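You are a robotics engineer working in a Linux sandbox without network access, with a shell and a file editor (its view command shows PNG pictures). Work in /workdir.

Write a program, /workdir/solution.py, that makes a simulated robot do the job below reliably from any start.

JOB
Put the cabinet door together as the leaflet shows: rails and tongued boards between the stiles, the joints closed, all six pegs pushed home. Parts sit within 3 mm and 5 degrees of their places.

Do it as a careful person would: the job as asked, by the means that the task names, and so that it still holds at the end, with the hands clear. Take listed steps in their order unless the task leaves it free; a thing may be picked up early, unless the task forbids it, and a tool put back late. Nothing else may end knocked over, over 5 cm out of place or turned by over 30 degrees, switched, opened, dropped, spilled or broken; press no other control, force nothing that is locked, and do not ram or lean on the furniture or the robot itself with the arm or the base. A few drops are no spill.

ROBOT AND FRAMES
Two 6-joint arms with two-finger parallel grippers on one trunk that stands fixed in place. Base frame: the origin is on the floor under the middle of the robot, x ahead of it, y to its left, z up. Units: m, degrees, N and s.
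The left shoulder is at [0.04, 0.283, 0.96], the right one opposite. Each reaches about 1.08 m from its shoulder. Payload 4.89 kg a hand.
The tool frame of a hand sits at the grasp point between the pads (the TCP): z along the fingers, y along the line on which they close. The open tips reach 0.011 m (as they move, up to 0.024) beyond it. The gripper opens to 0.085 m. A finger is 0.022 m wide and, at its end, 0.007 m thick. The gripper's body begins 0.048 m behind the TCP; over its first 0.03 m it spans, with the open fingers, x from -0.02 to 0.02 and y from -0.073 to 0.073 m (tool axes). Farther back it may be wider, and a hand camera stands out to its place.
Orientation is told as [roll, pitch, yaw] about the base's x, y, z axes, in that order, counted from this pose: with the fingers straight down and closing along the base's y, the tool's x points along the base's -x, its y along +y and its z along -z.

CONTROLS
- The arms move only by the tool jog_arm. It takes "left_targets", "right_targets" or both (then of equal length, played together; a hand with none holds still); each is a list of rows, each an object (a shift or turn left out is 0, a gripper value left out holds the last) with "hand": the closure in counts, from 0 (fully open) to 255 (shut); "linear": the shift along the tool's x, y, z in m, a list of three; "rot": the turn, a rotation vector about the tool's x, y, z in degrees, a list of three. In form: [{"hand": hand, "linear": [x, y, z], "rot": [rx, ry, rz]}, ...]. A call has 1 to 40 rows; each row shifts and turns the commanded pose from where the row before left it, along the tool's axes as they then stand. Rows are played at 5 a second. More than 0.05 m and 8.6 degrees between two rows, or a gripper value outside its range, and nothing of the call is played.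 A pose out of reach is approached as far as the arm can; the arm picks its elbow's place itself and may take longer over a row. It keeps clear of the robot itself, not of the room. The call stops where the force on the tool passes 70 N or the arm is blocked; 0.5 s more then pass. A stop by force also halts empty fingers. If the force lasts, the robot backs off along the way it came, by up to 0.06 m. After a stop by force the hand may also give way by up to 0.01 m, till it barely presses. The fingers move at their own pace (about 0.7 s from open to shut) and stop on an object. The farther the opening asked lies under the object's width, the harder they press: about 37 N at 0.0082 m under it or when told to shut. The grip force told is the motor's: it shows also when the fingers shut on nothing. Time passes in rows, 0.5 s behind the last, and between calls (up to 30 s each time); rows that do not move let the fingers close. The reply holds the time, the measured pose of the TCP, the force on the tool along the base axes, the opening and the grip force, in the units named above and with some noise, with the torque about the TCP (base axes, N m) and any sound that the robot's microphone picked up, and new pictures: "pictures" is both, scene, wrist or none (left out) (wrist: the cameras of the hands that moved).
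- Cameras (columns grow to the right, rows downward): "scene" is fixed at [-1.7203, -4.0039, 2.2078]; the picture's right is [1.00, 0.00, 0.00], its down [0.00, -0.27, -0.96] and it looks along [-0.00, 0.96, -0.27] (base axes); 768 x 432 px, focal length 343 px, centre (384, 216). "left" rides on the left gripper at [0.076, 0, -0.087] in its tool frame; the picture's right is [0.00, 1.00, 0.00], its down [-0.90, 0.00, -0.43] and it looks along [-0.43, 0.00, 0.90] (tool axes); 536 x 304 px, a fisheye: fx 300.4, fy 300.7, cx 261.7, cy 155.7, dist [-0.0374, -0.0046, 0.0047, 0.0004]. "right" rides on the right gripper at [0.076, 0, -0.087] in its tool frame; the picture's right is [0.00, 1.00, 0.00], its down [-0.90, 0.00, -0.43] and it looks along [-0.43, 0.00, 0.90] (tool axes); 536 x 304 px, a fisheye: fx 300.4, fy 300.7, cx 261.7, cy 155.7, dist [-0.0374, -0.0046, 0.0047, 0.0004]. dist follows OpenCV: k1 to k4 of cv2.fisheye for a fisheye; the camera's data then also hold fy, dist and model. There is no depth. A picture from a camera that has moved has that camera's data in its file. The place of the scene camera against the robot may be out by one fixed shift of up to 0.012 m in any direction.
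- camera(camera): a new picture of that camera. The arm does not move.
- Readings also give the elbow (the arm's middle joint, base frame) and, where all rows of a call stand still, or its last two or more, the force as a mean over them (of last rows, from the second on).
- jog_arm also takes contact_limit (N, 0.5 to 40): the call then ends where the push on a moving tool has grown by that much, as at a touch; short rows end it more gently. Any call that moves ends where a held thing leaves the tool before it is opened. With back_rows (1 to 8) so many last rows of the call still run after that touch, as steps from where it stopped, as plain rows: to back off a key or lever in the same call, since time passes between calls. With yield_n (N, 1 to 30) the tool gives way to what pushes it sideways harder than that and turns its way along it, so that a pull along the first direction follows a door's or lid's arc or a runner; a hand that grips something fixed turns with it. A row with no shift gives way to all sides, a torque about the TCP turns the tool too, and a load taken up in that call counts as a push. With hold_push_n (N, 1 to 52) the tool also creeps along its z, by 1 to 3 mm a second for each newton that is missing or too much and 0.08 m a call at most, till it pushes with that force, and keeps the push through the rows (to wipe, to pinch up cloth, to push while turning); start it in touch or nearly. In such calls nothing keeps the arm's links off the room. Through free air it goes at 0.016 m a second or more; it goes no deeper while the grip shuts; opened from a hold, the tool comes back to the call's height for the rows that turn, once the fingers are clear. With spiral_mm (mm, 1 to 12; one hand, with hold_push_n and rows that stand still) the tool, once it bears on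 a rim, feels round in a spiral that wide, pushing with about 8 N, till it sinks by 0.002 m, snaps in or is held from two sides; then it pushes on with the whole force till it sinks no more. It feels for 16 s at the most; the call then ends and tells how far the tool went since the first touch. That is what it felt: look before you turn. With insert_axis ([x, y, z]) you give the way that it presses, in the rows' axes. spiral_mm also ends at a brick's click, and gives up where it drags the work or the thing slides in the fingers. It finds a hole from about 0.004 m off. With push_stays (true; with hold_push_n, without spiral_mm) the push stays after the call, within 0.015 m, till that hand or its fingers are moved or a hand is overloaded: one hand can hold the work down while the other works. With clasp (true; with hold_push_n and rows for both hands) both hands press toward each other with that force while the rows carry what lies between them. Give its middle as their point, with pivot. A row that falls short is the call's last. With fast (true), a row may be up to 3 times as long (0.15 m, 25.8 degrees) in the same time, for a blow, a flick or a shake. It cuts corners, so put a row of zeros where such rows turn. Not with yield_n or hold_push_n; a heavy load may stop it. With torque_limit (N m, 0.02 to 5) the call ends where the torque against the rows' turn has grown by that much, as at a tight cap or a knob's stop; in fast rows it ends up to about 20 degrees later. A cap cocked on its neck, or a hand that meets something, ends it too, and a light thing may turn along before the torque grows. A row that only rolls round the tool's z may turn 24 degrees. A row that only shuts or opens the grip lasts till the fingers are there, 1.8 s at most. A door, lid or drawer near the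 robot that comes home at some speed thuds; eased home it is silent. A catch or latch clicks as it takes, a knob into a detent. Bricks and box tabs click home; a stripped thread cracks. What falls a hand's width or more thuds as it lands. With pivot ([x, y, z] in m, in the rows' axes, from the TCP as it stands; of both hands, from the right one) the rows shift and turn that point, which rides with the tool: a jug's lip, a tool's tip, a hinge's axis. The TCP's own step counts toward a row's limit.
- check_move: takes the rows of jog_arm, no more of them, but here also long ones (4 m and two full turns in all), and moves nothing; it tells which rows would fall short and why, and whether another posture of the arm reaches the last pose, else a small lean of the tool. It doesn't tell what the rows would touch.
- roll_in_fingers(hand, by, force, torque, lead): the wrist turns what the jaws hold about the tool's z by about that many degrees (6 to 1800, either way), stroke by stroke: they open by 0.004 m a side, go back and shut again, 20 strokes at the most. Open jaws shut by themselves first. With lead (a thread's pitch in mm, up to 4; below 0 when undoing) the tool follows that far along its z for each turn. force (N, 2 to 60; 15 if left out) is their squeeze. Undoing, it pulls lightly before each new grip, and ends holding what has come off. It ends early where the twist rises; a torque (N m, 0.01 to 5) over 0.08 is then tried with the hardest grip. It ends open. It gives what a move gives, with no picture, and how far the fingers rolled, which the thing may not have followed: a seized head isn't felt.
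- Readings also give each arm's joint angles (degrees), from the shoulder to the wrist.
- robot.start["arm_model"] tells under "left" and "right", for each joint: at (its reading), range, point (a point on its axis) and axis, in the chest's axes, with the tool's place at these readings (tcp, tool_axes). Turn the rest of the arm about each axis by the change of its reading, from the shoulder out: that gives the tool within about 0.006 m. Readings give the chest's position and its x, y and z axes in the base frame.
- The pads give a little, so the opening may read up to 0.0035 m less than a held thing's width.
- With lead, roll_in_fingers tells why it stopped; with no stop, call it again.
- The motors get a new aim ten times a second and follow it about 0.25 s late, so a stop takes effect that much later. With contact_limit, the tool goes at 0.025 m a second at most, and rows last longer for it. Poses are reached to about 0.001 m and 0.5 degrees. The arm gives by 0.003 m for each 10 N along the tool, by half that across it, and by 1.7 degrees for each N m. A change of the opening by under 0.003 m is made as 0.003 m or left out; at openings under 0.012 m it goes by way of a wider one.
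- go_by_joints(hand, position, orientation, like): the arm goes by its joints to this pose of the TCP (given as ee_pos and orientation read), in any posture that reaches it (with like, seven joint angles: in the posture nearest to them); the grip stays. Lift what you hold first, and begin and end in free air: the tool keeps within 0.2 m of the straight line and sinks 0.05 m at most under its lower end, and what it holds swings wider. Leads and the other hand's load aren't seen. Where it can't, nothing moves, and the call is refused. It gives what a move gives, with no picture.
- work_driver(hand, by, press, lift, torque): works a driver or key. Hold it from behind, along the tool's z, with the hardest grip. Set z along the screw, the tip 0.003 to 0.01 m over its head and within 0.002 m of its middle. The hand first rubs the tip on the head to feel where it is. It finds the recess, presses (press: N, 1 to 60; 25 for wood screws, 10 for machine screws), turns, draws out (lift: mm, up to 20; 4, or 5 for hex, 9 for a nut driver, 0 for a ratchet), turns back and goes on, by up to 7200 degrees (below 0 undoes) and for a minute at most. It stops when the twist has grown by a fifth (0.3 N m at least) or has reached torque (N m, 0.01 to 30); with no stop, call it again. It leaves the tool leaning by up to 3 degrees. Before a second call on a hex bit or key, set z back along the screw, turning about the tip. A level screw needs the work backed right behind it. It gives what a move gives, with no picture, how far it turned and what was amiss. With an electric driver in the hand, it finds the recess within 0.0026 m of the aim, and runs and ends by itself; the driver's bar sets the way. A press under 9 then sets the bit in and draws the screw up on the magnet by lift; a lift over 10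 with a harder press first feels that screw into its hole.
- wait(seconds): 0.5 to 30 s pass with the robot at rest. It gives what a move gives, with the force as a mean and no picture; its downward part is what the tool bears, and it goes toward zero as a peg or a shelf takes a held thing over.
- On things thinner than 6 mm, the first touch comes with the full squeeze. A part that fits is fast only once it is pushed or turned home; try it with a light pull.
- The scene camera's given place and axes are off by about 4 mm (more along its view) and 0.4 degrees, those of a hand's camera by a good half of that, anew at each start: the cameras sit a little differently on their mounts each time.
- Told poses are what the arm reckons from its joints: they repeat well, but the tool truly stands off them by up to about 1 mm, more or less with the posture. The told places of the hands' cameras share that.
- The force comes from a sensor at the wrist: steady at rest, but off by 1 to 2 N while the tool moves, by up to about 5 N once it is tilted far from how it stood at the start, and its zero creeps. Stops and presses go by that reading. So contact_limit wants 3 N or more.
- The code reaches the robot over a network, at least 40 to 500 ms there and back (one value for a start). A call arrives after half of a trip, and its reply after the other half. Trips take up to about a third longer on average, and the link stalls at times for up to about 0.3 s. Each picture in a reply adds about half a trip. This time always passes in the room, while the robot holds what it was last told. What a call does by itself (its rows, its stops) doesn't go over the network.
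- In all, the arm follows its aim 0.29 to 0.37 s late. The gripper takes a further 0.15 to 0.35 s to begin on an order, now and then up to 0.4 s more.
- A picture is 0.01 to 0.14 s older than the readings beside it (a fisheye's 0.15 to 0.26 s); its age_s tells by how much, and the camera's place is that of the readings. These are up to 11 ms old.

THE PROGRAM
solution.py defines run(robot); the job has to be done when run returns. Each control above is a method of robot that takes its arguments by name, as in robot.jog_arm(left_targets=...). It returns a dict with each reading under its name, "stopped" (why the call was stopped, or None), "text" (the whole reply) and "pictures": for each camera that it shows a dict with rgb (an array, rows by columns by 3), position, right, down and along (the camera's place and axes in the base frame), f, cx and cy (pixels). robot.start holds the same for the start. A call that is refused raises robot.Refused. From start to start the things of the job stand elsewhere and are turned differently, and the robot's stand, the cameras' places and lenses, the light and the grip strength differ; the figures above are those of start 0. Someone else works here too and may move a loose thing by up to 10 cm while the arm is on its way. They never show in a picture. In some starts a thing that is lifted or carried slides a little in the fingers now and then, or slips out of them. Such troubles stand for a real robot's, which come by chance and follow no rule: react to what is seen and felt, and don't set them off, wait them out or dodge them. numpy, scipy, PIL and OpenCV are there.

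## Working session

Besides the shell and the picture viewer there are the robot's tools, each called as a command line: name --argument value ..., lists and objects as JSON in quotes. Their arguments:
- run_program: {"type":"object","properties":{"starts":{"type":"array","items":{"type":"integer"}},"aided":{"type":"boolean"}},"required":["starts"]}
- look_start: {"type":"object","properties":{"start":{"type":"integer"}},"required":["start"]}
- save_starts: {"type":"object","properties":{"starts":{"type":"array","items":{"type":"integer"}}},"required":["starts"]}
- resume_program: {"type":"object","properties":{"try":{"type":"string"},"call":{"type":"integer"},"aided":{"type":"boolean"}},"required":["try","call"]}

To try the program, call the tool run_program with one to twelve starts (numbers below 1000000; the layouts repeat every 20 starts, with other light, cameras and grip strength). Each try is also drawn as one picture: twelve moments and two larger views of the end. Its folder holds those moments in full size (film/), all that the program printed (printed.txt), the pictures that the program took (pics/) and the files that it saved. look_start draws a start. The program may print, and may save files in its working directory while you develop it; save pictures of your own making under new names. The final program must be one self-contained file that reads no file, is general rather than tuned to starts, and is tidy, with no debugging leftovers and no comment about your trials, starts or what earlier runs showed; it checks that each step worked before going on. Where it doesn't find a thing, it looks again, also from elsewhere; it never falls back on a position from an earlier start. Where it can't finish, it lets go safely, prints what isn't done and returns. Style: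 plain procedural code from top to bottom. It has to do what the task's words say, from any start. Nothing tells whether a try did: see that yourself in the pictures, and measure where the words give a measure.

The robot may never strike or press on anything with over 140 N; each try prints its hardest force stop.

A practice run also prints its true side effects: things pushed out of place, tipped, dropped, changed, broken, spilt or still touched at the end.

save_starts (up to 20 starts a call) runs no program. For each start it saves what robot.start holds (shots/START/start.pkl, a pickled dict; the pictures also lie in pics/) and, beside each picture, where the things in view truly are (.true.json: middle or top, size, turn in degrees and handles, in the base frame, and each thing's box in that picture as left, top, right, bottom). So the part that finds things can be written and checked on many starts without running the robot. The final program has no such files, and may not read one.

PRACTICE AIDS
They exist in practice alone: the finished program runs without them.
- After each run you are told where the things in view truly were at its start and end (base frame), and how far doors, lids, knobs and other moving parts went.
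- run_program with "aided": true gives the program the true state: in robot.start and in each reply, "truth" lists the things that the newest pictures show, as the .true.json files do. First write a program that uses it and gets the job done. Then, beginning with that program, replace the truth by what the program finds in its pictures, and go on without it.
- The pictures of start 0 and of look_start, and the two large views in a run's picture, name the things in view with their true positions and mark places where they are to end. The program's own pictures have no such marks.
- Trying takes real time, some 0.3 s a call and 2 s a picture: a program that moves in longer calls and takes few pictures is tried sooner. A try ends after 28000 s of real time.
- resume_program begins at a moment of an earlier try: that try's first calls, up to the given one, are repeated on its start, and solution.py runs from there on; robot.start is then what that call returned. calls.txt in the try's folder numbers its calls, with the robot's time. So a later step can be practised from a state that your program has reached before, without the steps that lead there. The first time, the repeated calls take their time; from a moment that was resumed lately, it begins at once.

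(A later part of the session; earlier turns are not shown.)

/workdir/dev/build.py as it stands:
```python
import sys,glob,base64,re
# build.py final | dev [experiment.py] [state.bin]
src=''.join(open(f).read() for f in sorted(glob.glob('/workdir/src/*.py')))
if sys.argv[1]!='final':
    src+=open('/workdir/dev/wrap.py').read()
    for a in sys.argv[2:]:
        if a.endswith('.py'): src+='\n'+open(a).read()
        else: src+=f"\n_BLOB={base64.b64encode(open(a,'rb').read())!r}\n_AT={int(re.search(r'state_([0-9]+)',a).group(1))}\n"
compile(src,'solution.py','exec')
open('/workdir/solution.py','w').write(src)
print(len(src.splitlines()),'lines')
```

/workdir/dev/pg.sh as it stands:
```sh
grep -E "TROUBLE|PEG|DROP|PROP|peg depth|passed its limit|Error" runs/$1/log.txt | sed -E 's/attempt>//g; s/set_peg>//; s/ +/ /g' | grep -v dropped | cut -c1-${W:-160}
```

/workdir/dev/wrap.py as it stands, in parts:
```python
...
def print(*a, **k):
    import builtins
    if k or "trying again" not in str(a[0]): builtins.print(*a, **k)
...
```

```bash
cd /workdir && cat src/70_pegs.py src/80_stray.py dev/wrap.py; ls runs/035_start128/*.bin | tail -12
```

```text
# ---------------------------------------------------------------- pegs

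PEG_HOLES = [(x, y) for y in (HOLE_Y, 0.164 - HOLE_Y) for x in JOINTS]
STILE_TOP, HOLE_DEPTH, PEG_OPENING = 0.022, 0.019, 0.021
# Where the tip of a peg feels for its hole, along the tool's x and y.
FEELING = np.array([(0, 0), (1.7, 0), (-1.7, 0), (0, 1.6), (0, -1.6), (2, 1.8), (-2, -1.8), (2, -1.8), (-2, 1.8),
                    (3.6, 0), (-3.6, 0), (5.5, 0), (-5.5, 0)]) / 1000


def standing_pose(top, yaw):
    """The pose of a peg that stands with its top at this point."""
    x, y, z = top + PEG_WIDTH / 2 * heading(yaw) - PEG_LENGTH / 2 * UP
    return np.array([x, y, yaw, z - S.bench, -np.pi / 2, 0])


def peg_grasp(lean):
    """The tool's pose, in a peg's frame, that takes it by its top end with the fingers so far off its axis."""
    frame = tool_frame(np.zeros(3), 0, lean)
    frame[:3, 3] = -0.007 * UP - frame[:3, 2] * (finger_reach(PEG_WIDTH) - 0.006)
    return np.linalg.inv(part_frame(standing_pose(np.zeros(3), 0))) @ frame


def over_peg(hand, top, grasp):
    """The tool's pose at a standing peg, turned away from its arm."""
    return part_frame(standing_pose(top, bearing(top - ARM_BASE[hand]))) @ grasp


def slot_top(slot):
    return to_world(parts_of("peg block")[0].pose, [slot, 0, PEG_TOP_IN_BLOCK])


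def hole_top(hole, depth):
    """Where the top of a peg is that sits so deep in a hole."""
    return to_world(S.door.pose, [*hole, STILE_TOP + PEG_LENGTH - depth])


def free_spot(hand):
    """A spot on the bench, with room all round it, that is near the door and handy for a hand."""
    barred = cv2.dilate(height_map(S.parts) | S.off_bench, np.ones((121, 121)))
    spots = spots_for(new_part("peg", (0, 0, 0)), barred, 0)[:, :2]
    costs = np.linalg.norm(spots - S.hub[:2], axis=1) + 2 * np.linalg.norm(spots - ARM_BASE[hand][:2], axis=1)
    return np.array([*spots[costs.argmin()], S.bench])


def plan_peg(hole, tops):
    """The hand, the number of one of these standing pegs and the grasp with which it gets to a hole most nearly upright."""
    for lean in np.arange(0, 45, 5) * DEGREE:
        grasp, options = peg_grasp(lean), []
        for hand, (i, top) in itertools.product(HANDS, enumerate(tops)):
            frames = np.array([over_peg(hand, point, grasp) for point in (top, hole_top(hole, 0))])
            room = min(slack(hand, frames).min(), slack(hand, shifted(frames, HOVER * UP)).min())
            options.append((min(room, 0.03), -np.linalg.norm(top - hole_top(hole, 0)), hand, i))
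        room, _, hand, i = max(options)
        if room > 0.008:
            return hand, i, grasp
    raise Trouble("no arm gets from the peg to the hole")


def nip(hand, width):
    """Shuts the fingers on the loose peg, and checks that they have it."""
    set_fingers(hand, SHUT)
    if abs(opening(hand) - SIZE[S.peg.kind][1]) > 0.003:
        let_go(hand, width)
        raise Trouble("the fingers missed the peg")
    take_hold(hand, S.peg, np.linalg.inv(part_frame(S.peg.pose)) @ tool_pose(hand))


def take_peg(hand, top, grasp):
    """Takes a standing peg, over which the hand is, by its top. It counts as loose until it sits in a hole."""
    S.peg = new_part("peg", standing_pose(top, bearing(top - ARM_BASE[hand])))
    frame = part_frame(S.peg.pose) @ grasp
    close_in(hand, frame, PEG_OPENING)
    land(hand, frame)
    nip(hand, PEG_OPENING)


def put_peg(hand, pose):
    """Sets the held peg down on the bench."""
    target = part_frame(pose) @ S.held[hand].grasp
    travel(hand, shifted(target, 0.025 * UP))
    touch_down(hand, target)
    S.peg.pose = pose
    let_go(hand, SIZE[S.peg.kind][1] + 0.011)


def draw_peg(hole):
    """Draws a peg for this hole out of the block."""
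    block, (hand, i, grasp) = parts_of("peg block")[0], plan_peg(hole, [slot_top(slot) for slot in S.slots])
    hover_over(block, hand, over_peg(hand, slot_top(S.slots[i]), grasp))
    del block.boxes[1 + i]
    take_peg(hand, slot_top(S.slots.pop(i)), grasp)
    follow(hand, line(hand, S.aim[hand], shifted(S.aim[hand], 0.02 * UP), 0.004), None)


def probe(hand, frame):
    """Bears down lightly with the held peg from just over a pose, and tells how far below that pose it got."""
    go(hand, shifted(frame, 0.003 * UP), 0.006)
    land(hand, shifted(frame, 0.003 * UP))
    go(hand, shifted(frame, -0.0052 * UP), 0.002)
    depth = frame[2, 3] - tool_pose(hand)[2, 3]
    if depth < 0.0013:
        go(hand, shifted(frame, 0.003 * UP), 0.004)
    return depth


def start_peg(hand, hole):
    """Takes the held peg to a hole and sets it in as deep as the grip will push it.

    A touch beside the hole tells the height of the rim. If the peg then does not sink, it tries round about.
    If that fails too, the peg is set down, to be taken afresh.
    """
    grasp, beside = S.held[hand].grasp, (hole[0] - np.copysign(0.013, hole[0] + 0.01), hole[1])
    travel(hand, over_peg(hand, hole_top(hole, -0.03), grasp))
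    relocate_door([take_view(hand)])
    over_hole = over_peg(hand, hole_top(hole, 0), grasp)
    if touch_down(hand, shifted(over_hole, hole_top(beside, 0) - hole_top(hole, 0))) and holds(hand):
        over_hole[2, 3] = tool_pose(hand)[2, 3]
        go(hand, shifted(S.aim[hand], 0.004 * UP))
        for x, y in FEELING:
            frame = shifted(over_hole, turn(bearing(over_hole[:3, 1])) @ [y, x, 0])
            if holds(hand) and probe(hand, frame) >= 0.0013 and holds(hand):
                go(hand, shifted(frame, (0.002 - HOLE_DEPTH) * UP), 0.002, contact_limit=15)
                S.peg, S.peg_shift = None, (tool_pose(hand) - over_hole)[:3, 3] * [1, 1, 0]
                S.door.boxes.append(post(*hole, 0.006, STILE_TOP + PEG_LENGTH))
                go(hand, shifted(S.aim[hand], (tool_pose(hand) - S.aim[hand])[2, 3] * UP))
                return let_go(hand, PEG_OPENING)
    follow(hand, line(hand, S.aim[hand], shifted(S.aim[hand], 0.03 * UP), 0.006), None)
    spot = free_spot(hand)
    put_peg(hand, standing_pose(spot + PEG_LENGTH * UP, bearing(spot - ARM_BASE[hand])))
    raise Trouble("the peg did not find its hole")


def press_peg(hole, force):
    """Finds a peg's top with the shut finger tips, pushes straight down on it, and tells how deep it then sits."""
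    top, options = hole_top(hole, 0) + S.peg_shift, []
    for lean, hand in itertools.product((0, 14, 22, 30), sorted(HANDS, key=lambda h: np.linalg.norm(top - S.aim[h][:3, 3]))):
        toward = bearing(top - ARM_BASE[hand])
        frame = tip_pose(top, toward, lean * DEGREE, toward)
        options.append((min(slack(hand, frame), slack(hand, shifted(frame, HOVER * UP)), 0.01), hand, frame))
    _, hand, frame = max(options, key=lambda option: option[0])
    travel(hand, shifted(frame, 0.005 * UP), SHUT)
    idle, shift = tool_force(hand), np.zeros(3)
    go(hand, shifted(frame, -(HOLE_DEPTH + 0.005) * UP), 0.002, contact_limit=4)
    for _ in range(16):
        push, (*drift, height) = tool_force(hand) - idle, (tool_pose(hand) - frame)[:3, 3]
        if push[2] > force - 3 or height < -HOLE_DEPTH - 0.003 or np.hypot(*drift) > 0.0035:
            break
        shift[:2] += 0.00015 * push[:2] - 0.7 * np.array(drift)
        shift[2] = (S.aim[hand] - frame)[2, 3] - 0.0005 * min(force - push[2], 12)
        go(hand, shifted(frame, shift), 0.003)
    relaxed = shifted(frame, height * UP)
    move(hand, line(hand, S.aim[hand], relaxed, 0.006) + line(hand, relaxed, shifted(frame, 0.02 * UP), 0.01))
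    return -height


# ---------------------------------------------------------------- a peg that has fallen

UPRIGHT = np.cos(21 * DEGREE)
# Points on a peg's outline, in parts of its half length and half width, and the way out at each.
RIM = np.array([(x, y, 0, y) for x in (-0.7, -0.25, 0.25, 0.7) for y in (1, -1)]
               + [(x, y, x, 0) for x in (1, -1) for y in (0.3, -0.3)]).T[..., None, None]


def peg_likeness(views, heights, pegs, margin):
    """How clearly (up to 1) the views show a dark peg, for each row of a middle and an axis."""
    total, count, middles, axes = 0, 0, pegs[:, :3], unit(pegs[:, 3:])
    for view in views:
        rays = unit(middles - view.position)
        across = unit(np.cross(axes, rays))
        along = np.cross(rays, across)
        half = sum(size * np.abs(np.sum(axes * way, 1, keepdims=True)) for size, way in ((PEG_LENGTH / 2, along), (0.004, rays)))
        rim = middles + RIM[0] * half * along + RIM[1] * PEG_WIDTH / 2 * across
        out = margin * (RIM[2] * along + RIM[3] * across)
        inner, outer = (np.log(sample(view.light, project(view, points)) + 10) for points in (rim - out, rim + out))
        seen = in_sight(view, middles, known_parts()) & (S.bench + heights[map_cells(rim + out)] / 1000 < middles[:, 2] + 0.004)
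        total, count = total + np.sum(seen * np.tanh((outer - inner) / 0.3), 0), count + seen.sum(0)
    ends = middles + np.array([-0.014, 0.014])[:, None, None] * axes
    possible = (np.abs(axes[:, 2]) > UPRIGHT) | (ends[..., 2] > S.bench + heights[map_cells(ends)] / 1000).all(0)
    return possible * total / np.maximum(count, 20)


def fit_peg(views, heights, peg):
    """Tries ever smaller changes to a peg's middle and axis. Gives the likeness that it gets to, and that peg."""
    changes = np.random.default_rng(0).normal(size=(400, 6)) * [1, 1, 2, 70, 70, 70]
    for size in (0.003, 0.002, 0.0015, 0.001, 0.0007, 0.0005):
        pegs = peg + size * changes
        peg = pegs[np.argsort(-peg_likeness(views, heights, pegs, max(size, 0.0015)))[:20]].mean(0)
        peg[3:] = unit(peg[3:])
    return peg_likeness(views, heights, peg[None], 0.0015)[0], peg


def likely_pegs(centre, radius, height):
    """Looks at a place from three sides. Gives what is most like a loose peg there, with its likeness, the best first."""
    views = [view for swivel, lean in ((70, 0), (0, 20), (-70, 0))
             for view in views_of(centre, height, swivel=swivel * DEGREE, least_lean=lean)]
    heights, spots = height_map(S.parts), plane_grid(centre, radius, 0.003, 0).reshape(-1, 3)
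    spots[:, 2] += heights[map_cells(spots)] / 1000
    axes = [UP, *heading(np.arange(12) * np.pi / 12), *unit(heading(np.arange(12) * np.pi / 6) + UP)]
    pegs = np.concatenate([np.column_stack([spots + (0.005 + 0.014 * axis[2]) * UP, np.tile(axis, (len(spots), 1))]) for axis in axes])
    scores, finds = peg_likeness(views, heights, pegs, 0.003), []
    for _ in range(12):
        peg = pegs[scores.argmax()]
        scores[np.linalg.norm(pegs[:, :3] - peg[:3], axis=1) < 0.012] = -1
        finds.append(fit_peg(views, heights, peg))
    return sorted(finds, key=lambda find: -find[0])


def find_peg(place):
    """Looks for a loose peg at a place, then all over the bench. Gives its middle, and its axis from foot to top."""
    others = [S.middle + turn(S.ahead) @ [depth, side, 0] for depth in (-0.1, 0.15) for side in (-0.4, -0.13, 0.13, 0.4)]
    for centre in [place] + sorted(others, key=lambda other: np.linalg.norm(other - place)):
        for likeness, peg in likely_pegs(centre, 0.17, 0.27)[:2]:
            if likeness > 0.5:
                likeness, peg = likely_pegs(peg[:3], 0.02, 0.16)[0]
            if likeness > 0.7:
                return peg[:3], np.copysign(1, peg[5]) * peg[3:]
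    raise Trouble("a peg is not to be found")


def pinch(plan):
    """Takes hold of the loose peg where it lies, with the finger tips all but on what it lies on."""
    hand, frame = plan.hand, part_frame(S.peg.pose) @ plan.grasp
    growth = finger_reach(SIZE[S.peg.kind][1]) - finger_reach(plan.widths[0])
    travel(hand, shifted(frame, HOVER * UP))
    close_in(hand, shifted(frame, 0.003 * UP), plan.widths[0])
    go(hand, shifted(frame, -(0.005 + growth) * UP), 0.001, contact_limit=4)
    go(hand, shifted(S.aim[hand], (0.001 + growth) * UP))
    nip(hand, plan.widths[0])


def shift_peg(middle, axis):
    """Stands a lying peg up on a free spot. Where there is no room for that, it lays it there, by its sides or by its ends."""
    heights = height_map(S.parts)
    lift = max(middle[2] - PEG_WIDTH / 2 - S.bench, heights[map_cells(middle)] / 1000)
    pose = np.array([*middle[:2], bearing(axis), lift, -np.arcsin(axis[2]) * (axis[2] > 0.1), 0])
    places = list(itertools.product(map(free_spot, HANDS), np.arange(12) * np.pi / 6))
    upright = [standing_pose(spot + PEG_LENGTH * UP, yaw) for spot, yaw in places]
    lying = [(*spot[:2], yaw) for spot, yaw in places]
    for kind, start, goals in (("peg", pose, upright), ("peg", pose * [1, 1, 1, 1, -1, 1] + [0, 0, np.pi, 0, 0, 0], upright),
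                               ("peg", pose, lying), ("crosswise peg", [*middle[:2], pose[2] + np.pi / 2, lift, 0, 0], lying)):
        S.peg = new_part(kind, start)
        plan = best_grasp(S.peg, start, goals, heights, offsets=(0, 0.007, -0.007, 0.014))
        if plan:
            pinch(plan)
            return put_peg(plan.hand, plan.goal)
    raise Trouble("the fingers do not get at the peg")


def fetch_peg(hole):
    """Finds the loose peg, stands it up if need be, and takes it by its top."""
    for _ in range(5):
        middle, axis = find_peg(centre_of(S.peg))
        if axis[2] > UPRIGHT:
            top = middle + (PEG_LENGTH / 2 - 0.002) * axis
            hand, _, grasp = plan_peg(hole, [top])
            travel(hand, shifted(over_peg(hand, top, grasp), HOVER * UP))
            return take_peg(hand, top, grasp)
        shift_peg(middle, axis)
    raise Trouble("the peg does not stand")




# ======== dev wrapper ========
import pickle as _pk, traceback as _tb, sys as _sys, time as _time, zlib as _z, base64 as _b64
np.set_printoptions(precision=4, suppress=True, linewidth=220)
_LOG = open("log.txt", "w")
_N = [0]
def _log(*a):
    print(*a, file=_LOG); _LOG.flush()
def _stack():
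    f, names = _sys._getframe(2), []
    while f:
        if f.f_code.co_filename == _stack.__code__.co_filename and not f.f_code.co_name.startswith(("_", "<")) and f.f_code.co_name not in ("run", "move", "go", "call"):
            names.append(f.f_code.co_name)
        f = f.f_back
    return ">".join(names[::-1][-4:])
_KIND = {'plain door stile':'plain stile','knobbed door stile':'knobbed stile','door rail':'rail','tongued board':'board','peg block':'peg block'}
_TRUTH = []
def _things(r):
    t = r.get("truth")
    return (t["things"] if isinstance(t, dict) else t) or []
def _terr(part):
    c = [t for t in _TRUTH if _KIND.get(t["name"]) == part.kind]
    if not c: return None
    t = min(c, key=lambda t: np.linalg.norm(part.pose[:2] - t["centre"][:2]))
    yaw = np.radians(t["yaw"] + {'plain stile':180,'rail':90,'board':90}.get(part.kind, 0))
    e = relative([*t["centre"][:2], yaw], part.pose)
    return "(%.1f %.1f %.1f)" % (e[0]*1000, e[1]*1000, np.degrees(wrap(e[2], 2*np.pi if "stile" in part.kind else np.pi)))
class _Proxy:
    def __init__(s, r): s.r = r; s.start = r.start; s.Refused = r.Refused
    def __getattr__(s, name):
        def call(**k):
            _N[0] += 1
            opts = {a: b for a, b in k.items() if not a.endswith("_targets")}
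            try:
                r = getattr(s.r, name)(**k)
            except s.r.Refused as e:
                _log(_N[0], _stack(), name, "REFUSED", e); raise
            if name == "camera":
                _TRUTH[:] = _things(r)
                _log(_N[0], _stack(), "camera", k["camera"])
                return r
            hs = [a[:-8] for a in k if a.endswith("_targets")] or [k.get("hand", "left")]
            notes = [l[:230] for l in r["text"].split("\n") if l.strip() and not l.startswith(("time", "left_", "right_", "chest", "right joints", "left joints", "head"))]
            h = hs[0]; o = OTHER[h]
            if h + "_ee_pos" in r:
                _log(_N[0], f"t={r['time']:.0f}", _stack(), h[0].upper(), len(k.get(h + "_targets", [])), opts or "", r[h + "_ee_pos"], r[h + "_orientation"], "F", r[h + "_contact_force"], "w", r[h + "_gripper_width"], ("g%.0f" % r[h + "_gripper_force"]) if abs(r[h + "_gripper_force"]) > 1 else "",
                     ("oF", r[o + "_contact_force"], r[o + "_ee_pos"][2]) if np.linalg.norm(r[o + "_contact_force"]) > 4 else "", notes or "")
            else:
                _log(_N[0], _stack(), name, notes)
            return r
        return call
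_match0 = match
def match(views, part, others):
    out = _match0(views, part, others)
    if _sys._getframe(1).f_code.co_name not in ("search", "relocate") or out[0] > 0.75:
        _log("     match", _sys._getframe(1).f_code.co_name, part.kind, np.round([part.pose[0], part.pose[1], np.degrees(wrap(part.pose[2]))], 4).tolist(), "%.2f %.2f" % out, _terr(part) or "")
    return out
_init0 = Trouble.__init__
def _tinit(s, *a):
    _log("  !! TROUBLE", _stack(), *a); _init0(s, *a)
Trouble.__init__ = _tinit
def _save(name):
    d = {k: v for k, v in vars(S).items() if k not in ("robot",)}
    d["reading"] = {k: v for k, v in S.reading.items() if k not in ("pictures", "truth")}
    ids = {}
    def enc(v):
        if isinstance(v, Part): return ("__part__", ids.setdefault(id(v), len(ids)), dict(vars(v)))
        if type(v) is list: return [enc(x) for x in v]
        return v
    open(f"state_{_N[0]:04d}_{name}.bin", "wb").write(_z.compress(_pk.dumps({k: enc(v) for k, v in d.items()})))
    _log("== saved", name, _N[0])
def _load(robot, blob, n):
    made = {}
    def dec(v):
        if type(v) is tuple and len(v) == 3 and type(v[0]) is str and v[0] == "__part__": return made.setdefault(v[1], Part(**v[2]))
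        if type(v) is list: return [dec(x) for x in v]
        return v
    for k, v in _pk.loads(_z.decompress(_b64.b64decode(blob))).items(): setattr(S, k, dec(v))
    S.robot = robot; _N[0] = n; S.backing = getattr(S, 'backing', None); S.slots = getattr(S, 'slots', list(SLOTS))
    for p in S.parts:
        if p is not S.door: p.boxes = boxes_of(p.kind); p.points, p.normals = outline_of(p.kind)
_run0 = run
def run(robot):
    t = _time.time()
    if "_BLOB" in globals(): _resume()
    try:
        (_main if "_main" in globals() else _run0)(_Proxy(robot))
    except Exception:
        _log(_tb.format_exc()); print(_tb.format_exc()[-200:])
    print("calls", _N[0], "real", round(_time.time() - t))
_se0 = seat_error
def seat_error(part, seat):
    e = _se0(part, seat)
    if _sys._getframe(1).f_code.co_name == "fit_part": _log("     seat_error", _sys._getframe(1).f_code.co_name, part.kind, seat[0], "side %.1f out %.1f turn %.2f" % (e[0]*1000, e[1]*1000, np.degrees(e[2])))
    return e
_rel0 = relocate
def relocate(views, part, poses):
    _rel0(views, part, poses)
    sh = _match0(views, part, known_parts())[0]
    if sh <= 0.75: _log("     relocate weak", part.kind, "%.2f" % sh, _terr(part) or "")
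    if part is S.door and len(parts_of("rail")) == 0 and not part.lost:
        st = new_part("plain stile", part.pose); rails = [new_part("rail", compose(st.pose, s)) for s in SEATS["rail"]]
        fit(views, [st], rails); o = []
        for r, s in zip(rails, SEATS["rail"]):
            fit(views, [r], [st] + parts_of("knobbed stile"), reaches=(0.004, 0.003, 0.002, 0.002)); e = relative(part.pose, r.pose) - s
            o.append("%.1f/%.1f" % ((e[0] - 0.076 * e[2]) * 1000, e[1] * 1000))
        _log("     tenons", *o, "door", np.round(relative(S.site, part.pose) * [1000, 1000, 57.3], 1))
_carry0 = carry
def carry(part, plan):
    _carry0(part, plan)
    e = relative(plan.goal, part.pose) * [1000, 1000, 57.3]
    if np.abs(e).max() > 2: _log("     LAID OFF", part.kind, np.round(e, 1))
_grip0 = grip
def grip(part, plan, alone=True):
    _grip0(part, plan, alone); g = S.held[plan.hand].grasp
    d = np.linalg.inv(plan.grasp) @ g
    _log("     grip", part.kind, plan.hand, "in tool mm", np.round(d[:3, 3] * 1000, 1), "deg", np.round(Rotation.from_matrix(d[:3, :3]).as_rotvec(degrees=True), 2))
    return g
_att0 = attempt
def attempt(step, *details):
    if _N[0] > _SAVED[0] and not any(S.held.values()): _save(step.__name__ + "_" + (str(details[0]).split()[0].strip("(,") if details else "")); _SAVED[0] = _N[0]
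    return _att0(step, *details)
_SAVED = [0]
_pp0 = press_peg
def press_peg(hole, f):
    d = _pp0(hole, f); _log("     peg depth %.1f" % (d * 1000), "shift", S.peg_shift * 1000); return d
_pr0 = probe
def probe(hand, frame):
    d = _pr0(hand, frame); _log("     probe %.1f" % (d * 1000)); return d
def print(*a, **k):
    import builtins
    if k or "trying again" not in str(a[0]): builtins.print(*a, **k)
def _resume():
    _b, _s, _c = begin, survey, choose_site
    def b(robot): _load(robot, _BLOB, _AT); S.holes = getattr(S, "holes", list(PEG_HOLES)); S.peg_shift = getattr(S, "peg_shift", None); S.peg = getattr(S, "peg", None); _SAVED[0] = _AT
    globals().update(begin=b, survey=lambda: None, choose_site=lambda: None)
    if len(_pk.loads(_z.decompress(_b64.b64decode(_BLOB)))["steps"]) < 8: globals().update(lay_stile=lambda: None)
_lp0 = likely_pegs
def likely_pegs(centre, radius, height):
    o = _lp0(centre, radius, height); out = o[0]
    _log("     PEG", radius, "%.2f" % out[0], out[1].round(3), [(t["centre"], t["tilt"]) for t in _TRUTH if t["name"] == "door peg" and np.linalg.norm(out[1][:3] - t["centre"]) < 0.02], "next %.2f" % max([l for l, p in o if np.linalg.norm((p - out[1])[:3]) > 0.03] + [0]))
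    return o
_pi0 = pinch
def pinch(plan):
    _log("     PEG plan", S.peg.kind, plan.hand, tool_numbers(plan.hand, part_frame(S.peg.pose) @ plan.grasp)[3:] // DEGREE, "->", tool_numbers(plan.hand, part_frame(plan.goal) @ plan.grasp)[3:] // DEGREE, plan.goal[:2])
    _pi0(plan)
def _drop(hand, frames, k):
    rows, aim = [], S.aim[hand]
    c = int(np.interp(opening(hand) + 0.014, OPENINGS, CLOSURES))
    for i, frame in enumerate(frames[:k + 2]):
        step, aim = np.linalg.inv(aim) @ frame, frame
        rows.append({"linear": step[:3, 3].round(7).tolist(), "rot": Rotation.from_matrix(step[:3, :3]).as_rotvec(degrees=True).round(5).tolist(), **({"hand": c} if i >= k - 2 else {})})
    S.reading = S.robot.jog_arm(**{hand + "_targets": rows}); reset_aim(hand); S.scene = S.aim[hand][:3, 3] * [1, 1, 0] + S.bench * UP
    opened = S.held[hand]; opened.part.pose = pose_in_hand(hand); opened.part.lost = True; S.held[hand] = None
    _log("DROP", opened.part.kind, frames[min(k, len(frames) - 1)][:3, 3])
    raise Trouble("dropped")
runs/035_start128/state_0246_fit_part_board.bin
runs/035_start128/state_0299_square_rails_.bin
runs/035_start128/state_0317_fit_part_board.bin
runs/035_start128/state_0359_fit_part_board.bin
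runs/035_start128/state_0496_square_rails_.bin
runs/035_start128/state_0499_fit_part_knobbed.bin
runs/035_start128/state_0545_set_peg_-0.148.bin
runs/035_start128/state_0572_set_peg_0.0.bin
runs/035_start128/state_0598_set_peg_0.148.bin
runs/035_start128/state_0625_set_peg_-0.148.bin
runs/035_start128/state_0652_set_peg_0.0.bin
runs/035_start128/state_0680_set_peg_0.148.bin
```

```bash
cd /workdir && python3 dev/build.py dev dev/e6.py runs/035_start128/state_0545_set_peg_-0.148.bin
```

```text
2127 lines
```

resume_program --try "035_start128" --call 545 --aided true

```text
start 128: the program ran to its end; ended at 2909 s after 609 calls; force stops 0; side effects: none; picture: runs/041_start128/film.png
truly, at the start (base frame, m): plain door stile middle [1.014, -0.024, 0.751], turned -78.0 degrees; knobbed door stile middle [0.811, -0.003, 0.764], turned -95.0 degrees; door rail middle [0.924, 0.215, 0.751], turned -91.0 degrees; door rail middle [0.916, 0.285, 0.751], turned -96.0 degrees; door rail middle [0.93, 0.391, 0.751], turned -72.0 degrees; tongued board middle [0.763, -0.246, 0.749], turned -92.0 degrees; tongued board middle [0.856, -0.441, 0.749], turned -96.0 degrees; tongued board middle [0.982, -0.273, 0.749], turned -80.0 degrees; tongued board middle [0.944, -0.356, 0.749], turned -87.0 degrees; door peg middle [0.73, 0.398, 0.768], turned -76.0 degrees; door peg middle [0.739, 0.361, 0.768], turned -76.0 degrees; door peg middle [0.748, 0.324, 0.768], turned -76.0 degrees; door peg middle [0.757, 0.287, 0.768], turned -76.0 degrees; door peg middle [0.767, 0.25, 0.768], turned -76.0 degrees; door peg middle [0.776, 0.213, 0.768], turned -76.0 degrees; peg block middle [0.753, 0.306, 0.75], turned -76.0 degrees
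truly, at the end (base frame, m): plain door stile middle [0.711, 0.003, 0.751], turned 76.0 degrees; knobbed door stile middle [0.87, -0.038, 0.764], turned 76.0 degrees; door rail middle [0.827, 0.126, 0.751], turned -104.0 degrees; door rail middle [0.79, -0.017, 0.751], turned -104.0 degrees; door rail middle [0.754, -0.161, 0.751], turned -104.0 degrees; tongued board middle [0.766, -0.113, 0.749], turned -104.0 degrees; tongued board middle [0.802, 0.03, 0.749], turned -104.0 degrees; tongued board middle [0.778, -0.064, 0.749], turned -104.0 degrees; tongued board middle [0.815, 0.08, 0.749], turned -104.0 degrees; door peg middle [0.827, -0.179, 0.761], turned 45.0 degrees; door peg middle [0.864, -0.036, 0.761], turned 135.0 degrees; door peg middle [0.68, -0.142, 0.761], turned -29.0 degrees; door peg middle [0.717, 0.002, 0.761], turned 138.0 degrees; door peg middle [0.754, 0.145, 0.761], turned 144.0 degrees; peg block middle [0.753, 0.306, 0.75], turned -76.0 degrees
calls 1154 real 1219
```

```bash
cd /workdir && dev/pg.sh 041_start128 | cut -c1-200 | head -80
```

```text
 PEG 0.17 0.84 [ 0.89 0.262 0.745 0.185 0.98 -0.077] [([0.891, 0.263, 0.745], 90)] next 0.72
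 PEG 0.02 0.87 [ 0.89 0.262 0.745 0.178 0.984 -0.026] [([0.891, 0.263, 0.745], 90)] next 0.24
DROP placed [ 0.744 -0.1875 6.0324] False
 PEG 0.17 0.85 [ 0.89 0.262 0.745 0.184 0.981 -0.056] [([0.891, 0.263, 0.745], 90)] next 0.72
 PEG 0.02 0.87 [ 0.89 0.263 0.744 0.173 0.984 -0.033] [([0.891, 0.263, 0.745], 90)] next 0.24
 PEG plan peg left [-100. -50. -1.] -> [-31. 39. 0.] [ 0.7542 -0.3155]
 PEG 0.17 0.91 [ 0.75 -0.312 0.757 -0.012 -0.008 1. ] [([0.75, -0.312, 0.758], 180)] next 0.57
 PEG 0.02 0.95 [ 0.75 -0.312 0.759 -0.007 -0.001 1. ] [([0.75, -0.312, 0.758], 180)] next 0.00
 peg depth 18.8 shift [ 0.9528 0.1623 -0. ]
 PEG 0.17 0.92 [ 0.889 0.256 0.745 0.191 0.979 -0.064] [([0.889, 0.256, 0.745], 90)] next 0.67
 PEG 0.02 0.95 [ 0.889 0.256 0.745 0.19 0.981 -0.041] [([0.889, 0.256, 0.745], 90)] next 0.00
DROP placed [0.7164 0.3272 1.8121] True
 PEG 0.17 0.91 [ 0.716 0.327 0.743 -0.249 0.965 -0.084] [([0.716, 0.327, 0.745], 90)] next 0.62
 PEG 0.02 0.92 [ 0.716 0.327 0.744 -0.236 0.966 -0.1 ] [([0.716, 0.327, 0.745], 90)] next 0.44
 PEG plan crosswise peg left [13. 0. 0.] -> [0. 0. 0.] [0.8899 0.262 ]
 PEG 0.17 0.92 [ 0.89 0.262 0.745 0.001 0.998 -0.056] [([0.891, 0.262, 0.745], 90)] next 0.64
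 PEG 0.02 0.94 [ 0.89 0.262 0.745 -0.012 0.999 -0.04 ] [([0.891, 0.262, 0.745], 90)] next 0.27
 PEG plan peg left [-90. -50. 0.] -> [-31. 39. 0.] [ 0.7542 -0.3155]
 PEG 0.17 0.95 [ 0.75 -0.313 0.758 -0.022 -0.009 1. ] [([0.75, -0.313, 0.758], 180)] next 0.55
 PEG 0.02 0.97 [ 0.75 -0.313 0.759 -0.016 -0.004 1. ] [([0.75, -0.313, 0.758], 180)] next 0.00
 peg depth 19.6 shift [-0.1175 -0.1745 -0. ]
 PEG 0.17 0.87 [ 0.89 0.26 0.745 0.224 0.973 -0.062] [([0.891, 0.261, 0.745], 90)] next 0.69
 PEG 0.02 0.88 [ 0.891 0.261 0.744 0.207 0.978 -0.013] [([0.891, 0.261, 0.745], 90)] next 0.00
DROP placed [ 0.7622 -0.1982 4.4617] True
 PEG 0.17 0.69 [ 0.754 -0.209 0.743 0.023 0.999 -0.042] [([0.754, -0.21, 0.745], 90)] next 0.61
 PEG 0.02 0.73 [ 0.754 -0.209 0.744 0.021 1. -0.016] [([0.754, -0.21, 0.745], 90)] next 0.43
 PEG plan peg right [88. 39. -1.] -> [-61. -50. -1.] [ 0.7474 -0.3087]
 PEG 0.17 0.91 [ 0.75 -0.314 0.758 -0.017 0.001 1. ] [([0.75, -0.314, 0.758], 180)] next 0.55
 PEG 0.02 0.96 [ 0.75 -0.314 0.759 -0.005 0.002 1. ] [([0.75, -0.314, 0.758], 180)] next 0.00
 peg depth 19.3 shift [ 0.4352 0.0891 -0. ]
 PEG 0.17 0.88 [ 0.887 0.257 0.745 0.11 0.993 -0.04 ] [([0.887, 0.257, 0.745], 90)] next 0.64
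 PEG 0.02 0.91 [ 0.887 0.257 0.744 0.115 0.993 -0.038] [([0.887, 0.257, 0.745], 90)] next 0.27
DROP placed [ 0.7814 -0.0429 6.0329] True
 PEG 0.17 0.96 [ 0.78 -0.043 0.762 -0.971 0.238 0.028] [([0.78, -0.044, 0.763], 90)] next 0.55
 PEG 0.02 0.98 [ 0.78 -0.043 0.762 -0.969 0.246 0.009] [([0.78, -0.044, 0.763], 90)] next 0.00
 PEG plan crosswise peg right [75. 0. 0.] -> [-1. 0. 0.] [ 0.7499 -0.313 ]
 PEG 0.17 0.84 [ 0.749 -0.314 0.743 0.005 0.998 -0.068] [([0.749, -0.314, 0.745], 90)] next 0.58
 PEG 0.02 0.91 [ 0.749 -0.314 0.744 0.005 0.999 -0.032] [([0.749, -0.314, 0.745], 90)] next 0.00
 PEG plan peg right [89. 39. 0.] -> [-61. -50. -1.] [ 0.7474 -0.3087]
 PEG 0.17 0.91 [ 0.75 -0.314 0.758 -0.019 0. 1. ] [([0.75, -0.314, 0.758], 0)] next 0.56
 PEG 0.02 0.96 [ 0.75 -0.314 0.759 -0.011 -0.008 1. ] [([0.75, -0.314, 0.758], 0)] next 0.00
 peg depth 19.0 shift [ 1.2026 0.3175 -0. ]
 PEG 0.17 0.88 [ 0.892 0.257 0.745 0.359 0.928 -0.096] [([0.893, 0.257, 0.745], 90)] next 0.66
 PEG 0.02 0.91 [ 0.892 0.257 0.744 0.353 0.935 -0.031] [([0.893, 0.257, 0.745], 90)] next 0.00
DROP placed [ 0.8954 -0.0443 4.46 ] False
 PEG 0.17 0.86 [ 0.892 0.257 0.745 0.352 0.935 -0.047] [([0.893, 0.257, 0.745], 90)] next 0.71
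 PEG 0.02 0.89 [ 0.893 0.257 0.744 0.354 0.935 -0.021] [([0.893, 0.257, 0.745], 90)] next 0.00
 PEG plan peg left [-111. -50. -1.] -> [-1. 39. 0.] [0.8949 0.262 ]
 PEG 0.17 0.94 [ 0.889 0.263 0.759 -0.019 -0.007 1. ] [([0.89, 0.263, 0.758], 180)] next 0.69
 PEG 0.02 0.97 [ 0.889 0.263 0.76 -0.014 -0.003 1. ] [([0.89, 0.263, 0.758], 180)] next 0.00
 peg depth 19.1 shift [ 0.0599 0.017 -0. ]
 PEG 0.17 0.83 [ 0.891 0.258 0.745 0.385 0.921 -0.06 ] [([0.891, 0.258, 0.745], 90)] next 0.75
 PEG 0.02 0.84 [ 0.891 0.258 0.745 0.391 0.92 -0.021] [([0.891, 0.258, 0.745], 90)] next 0.00
DROP placed [0.8272 0.0967 4.8627] True
 PEG 0.17 0.97 [ 0.826 0.095 0.766 -0.178 0.957 0.228] [([0.827, 0.095, 0.765], 81)] next 0.52
 PEG 0.02 0.93 [ 0.826 0.095 0.766 -0.241 0.857 0.456] [([0.827, 0.095, 0.765], 81)] next 0.32
 PEG plan peg left [-75. 12. -1.] -> [ 89. -50. -1.] [0.8899 0.257 ]
 PEG 0.17 0.83 [ 0.888 0.25 0.745 0.03 0.995 -0.091] [([0.889, 0.25, 0.745], 90)] next 0.67
 PEG 0.02 0.84 [ 0.888 0.25 0.745 -0.016 0.998 0.06 ] [([0.889, 0.25, 0.745], 90)] next 0.27
 PEG plan peg left [-90. 39. 0.] -> [ 89. -50. -1.] [0.8899 0.257 ]
 PEG 0.17 0.91 [ 0.889 0.263 0.759 -0.018 0.002 1. ] [([0.889, 0.263, 0.758], 180)] next 0.68
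 PEG 0.02 0.96 [ 0.889 0.263 0.76 -0.006 0.002 1. ] [([0.889, 0.263, 0.758], 180)] next 0.00
 peg depth 19.8 shift [ 0.2215 0.6676 -0. ]
```

View /workdir/runs/041_start128/film.png

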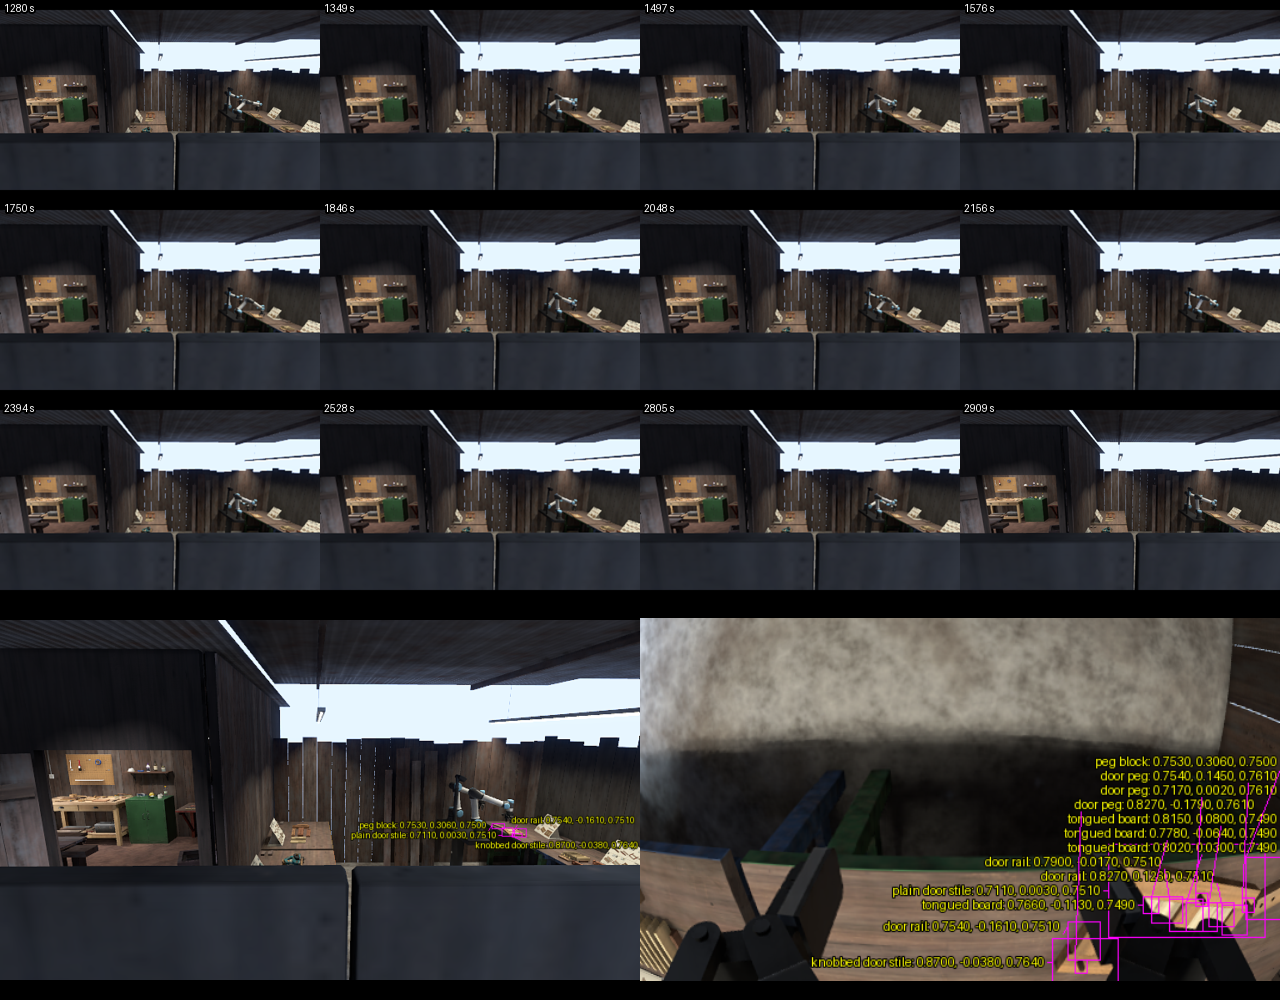

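```bash
cd /workdir && cat dev/at.py dev/ed.py dev/pg.sh dev/sm.sh; sed -n 1,80p dev/lib.py; ls runs/035_start128/*.bin | head -8; python3 - <<'E'
import json,glob
f=sorted(glob.glob('/workdir/runs/041_start128/pics/*'))[:4];print(f)
E
```

```text
# helpers: picture + logged pose for a match line
exec(open('/workdir/dev/lib.py').read())
import os
def state_before(run,n):
    if not [f for f in glob.glob(run+"/state_*.bin") if int(re.search(r"state_(\d+)",f).group(1))<=n]: return load(glob.glob({"038":"runs/027_start1/state_0533*","040":"runs/035_start128/state_0545*"}[run[5:8]])[0]) or "state_0"
    fs=[f for f in sorted(glob.glob(run+'/state_*.bin')) if int(re.search(r'state_(\d+)',f).group(1))<=n]
    load(fs[-1]); return fs[-1]
def calls_matching(run,pat):
    out=[];n=0
    for l in open(run+'/log.txt'):
        m=re.match(r'(\d+) ',l)
        if m:n=int(m.group(1))
        if re.search(pat,l): out.append((n,l.strip()))
    return out
def pic_at(run,n,width=OPEN):
    c=[c for c in cams(run) if c[0]<=n][-1]; return picview(c[2],width)
def pose_of(line):
    m=re.search(r'\[([-\d.]+), ([-\d.]+), ([-\d.]+)\]',line); x,y,a=map(float,m.groups()); return np.array([x,y,np.radians(a)])
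def grid_im(ims,cols):
    ims=list(ims)
    while len(ims)%cols: ims.append(np.zeros_like(ims[0]))
    return np.vstack([np.hstack(ims[i:i+cols]) for i in range(0,len(ims),cols)])
def sub(f,a,b):
    f='/workdir/'+f; s=open(f).read(); assert s.count(a)==1,(f,a,s.count(a)); open(f,'w').write(s.replace(a,b))
def swap(f,name,new):
    """replace top-level def name by new text"""
    import re
    f='/workdir/'+f; s=open(f).read()
    m=re.search(r'^(@[^\n]*\n)?def '+name+r'\(.*?(?=^\S|\Z)',s,re.S|re.M) if False else None
    lines=s.split('\n'); i=next(k for k,l in enumerate(lines) if l.startswith('def '+name+'(')); j=i+1
    while j<len(lines) and (lines[j]=='' or lines[j][0] in ' )'): j+=1
    lines[i:j]=(new.strip('\n').split('\n')+['','']) if new.strip() else []
    if j>=len(s.split('\n')) and new.strip(): lines.append('')
    open(f,'w').write('\n'.join(lines))
grep -E "TROUBLE|PEG|DROP|PROP|peg depth|passed its limit|Error" runs/$1/log.txt | sed -E 's/attempt>//g; s/set_peg>//; s/ +/ /g' | grep -v dropped | cut -c1-${W:-160}
#!/bin/bash
# sm.sh run [extra-pattern]
grep -E "TROUBLE|saved|seat_error|LAID|weak|Error${2:+|$2}" runs/$1/log.txt | sed "s/seat_error fit_part//; s/attempt>//; s/fit_part>//; s/; the commanded.*//; s/'contact_limit': //; s/the force on the tool changed by as much as was asked/LIMIT/; s/stopped in row/stop/; s/the held thing left the tool/LEFT/" | tr -d ',' | cut -c1-${W:-200}
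import glob,sys,pickle,time,zlib
import numpy as np
src=''.join(open(f).read() for f in sorted(glob.glob('/workdir/src/*.py')))
exec(compile(src,'all','exec'),globals())
np.set_printoptions(precision=4,suppress=True,linewidth=200)
def load(path):
    made={}
    def dec(v):
        if type(v) is tuple and len(v)==3 and type(v[0]) is str and v[0]=="__part__": return made.setdefault(v[1],Part(**v[2]))
        if type(v) is list: return [dec(x) for x in v]
        return v
    for k,v in pickle.loads(zlib.decompress(open(path,'rb').read())).items(): setattr(S,k,dec(v))
def draw(view,parts,sc=2,reach=0.002):
    im=cv2.resize(view.rgb.astype(np.uint8)[...,::-1].copy(),None,fx=sc,fy=sc,interpolation=cv2.INTER_CUBIC)
    cs,_=cv2.findContours(cv2.resize(1-view.clear,None,fx=sc,fy=sc),cv2.RETR_LIST,cv2.CHAIN_APPROX_NONE); cv2.drawContours(im,cs,-1,(255,128,0),1)
    for p in parts:
        pts,nr=visible_outline(view,p,parts)
        off,sl,f=find_edges(view,pts,nr,reach)
        for q,o,ff in zip(project(view,pts),off,f):
            cv2.circle(im,tuple(np.round((q+0.5)*sc-0.5).astype(int).tolist()),1,(0,255,0) if ff and abs(o)<1 else (0,0,255),-1)
    return im[::-1,::-1].copy()
def topview(views=None,half=0.65,step=0.0025):
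    grid=plane_grid(S.middle,half,step,0)
    im=np.full(grid.shape,90,np.uint8) if views is None else np.clip(np.exp(np.nan_to_num(mosaic(views,grid)))-10,0,255).astype(np.uint8)[...,::-1].copy()
    h=height_map(S.parts)[map_cells(grid)]
    for m,c in ((h==255,(0,0,255)),((h>0)&(h<255),(0,255,0)),(S.off_bench[map_cells(grid)]==0,(255,255,0))):
        cs,_=cv2.findContours(m.astype(np.uint8),cv2.RETR_LIST,cv2.CHAIN_APPROX_NONE); cv2.drawContours(im,cs,-1,c,1)
    return im.transpose(1,0,2)[::-1,::-1].copy()
import json
from PIL import Image
def picview(path,width=OPEN):
    j=json.load(open(path+'.json')); hand=path.split('_')[-1]
    j['rgb']=np.array(Image.open(path+'.png').convert('RGB'))
    A=np.array([j['right'],j['down'],j['along']])
    M=np.array([[0,1,0],[-0.9,0,-0.43],[-0.43,0,0.9]]); M/=np.linalg.norm(M,axis=1,keepdims=True)
    R=A.T@M
    frame=make_frame(np.array(j['position'])-R@CAMERA,R)
    return make_view(j,hand,frame,width)
import re
def cams(run):
    """[(call, stack, path)]"""
    fs=sorted(glob.glob(run+'/pics/*[ft|ht]t.png'),key=lambda f:int(f.split('/')[-1].split('_')[0])); fs=[f for f in fs if f.endswith(('left.png','right.png'))]
    ls=[l.split() for l in open(run+'/log.txt') if ' camera ' in l]
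    return [(int(l[0]),l[1],f[:-4]) for l,f in zip(ls,fs[len(fs)-len(ls):])]
def rect(v,pose,x0,x1,y0,y1,step,z):
    xs=np.arange(x0,x1,step); ys=np.arange(y1,y0,-step)
    g=to_world(pose,np.stack(np.broadcast_arrays(xs[None],ys[:,None],z),-1))
    u,w=np.moveaxis(project(v,g).astype(np.float32),-1,0)
    return cv2.remap(v.rgb[...,::-1].copy(),u,w,cv2.INTER_CUBIC).clip(0,255).astype(np.uint8)
runs/035_start128/state_0036_lay_stile_.bin
runs/035_start128/state_0061_fit_part_rail.bin
runs/035_start128/state_0116_fit_part_rail.bin
runs/035_start128/state_0160_fit_part_rail.bin
runs/035_start128/state_0206_fit_part_board.bin
runs/035_start128/state_0246_fit_part_board.bin
runs/035_start128/state_0299_square_rails_.bin
runs/035_start128/state_0317_fit_part_board.bin
['/workdir/runs/041_start128/pics/1004_right.json', '/workdir/runs/041_start128/pics/1004_right.png', '/workdir/runs/041_start128/pics/1026_left.json', '/workdir/runs/041_start128/pics/1026_left.png']
```

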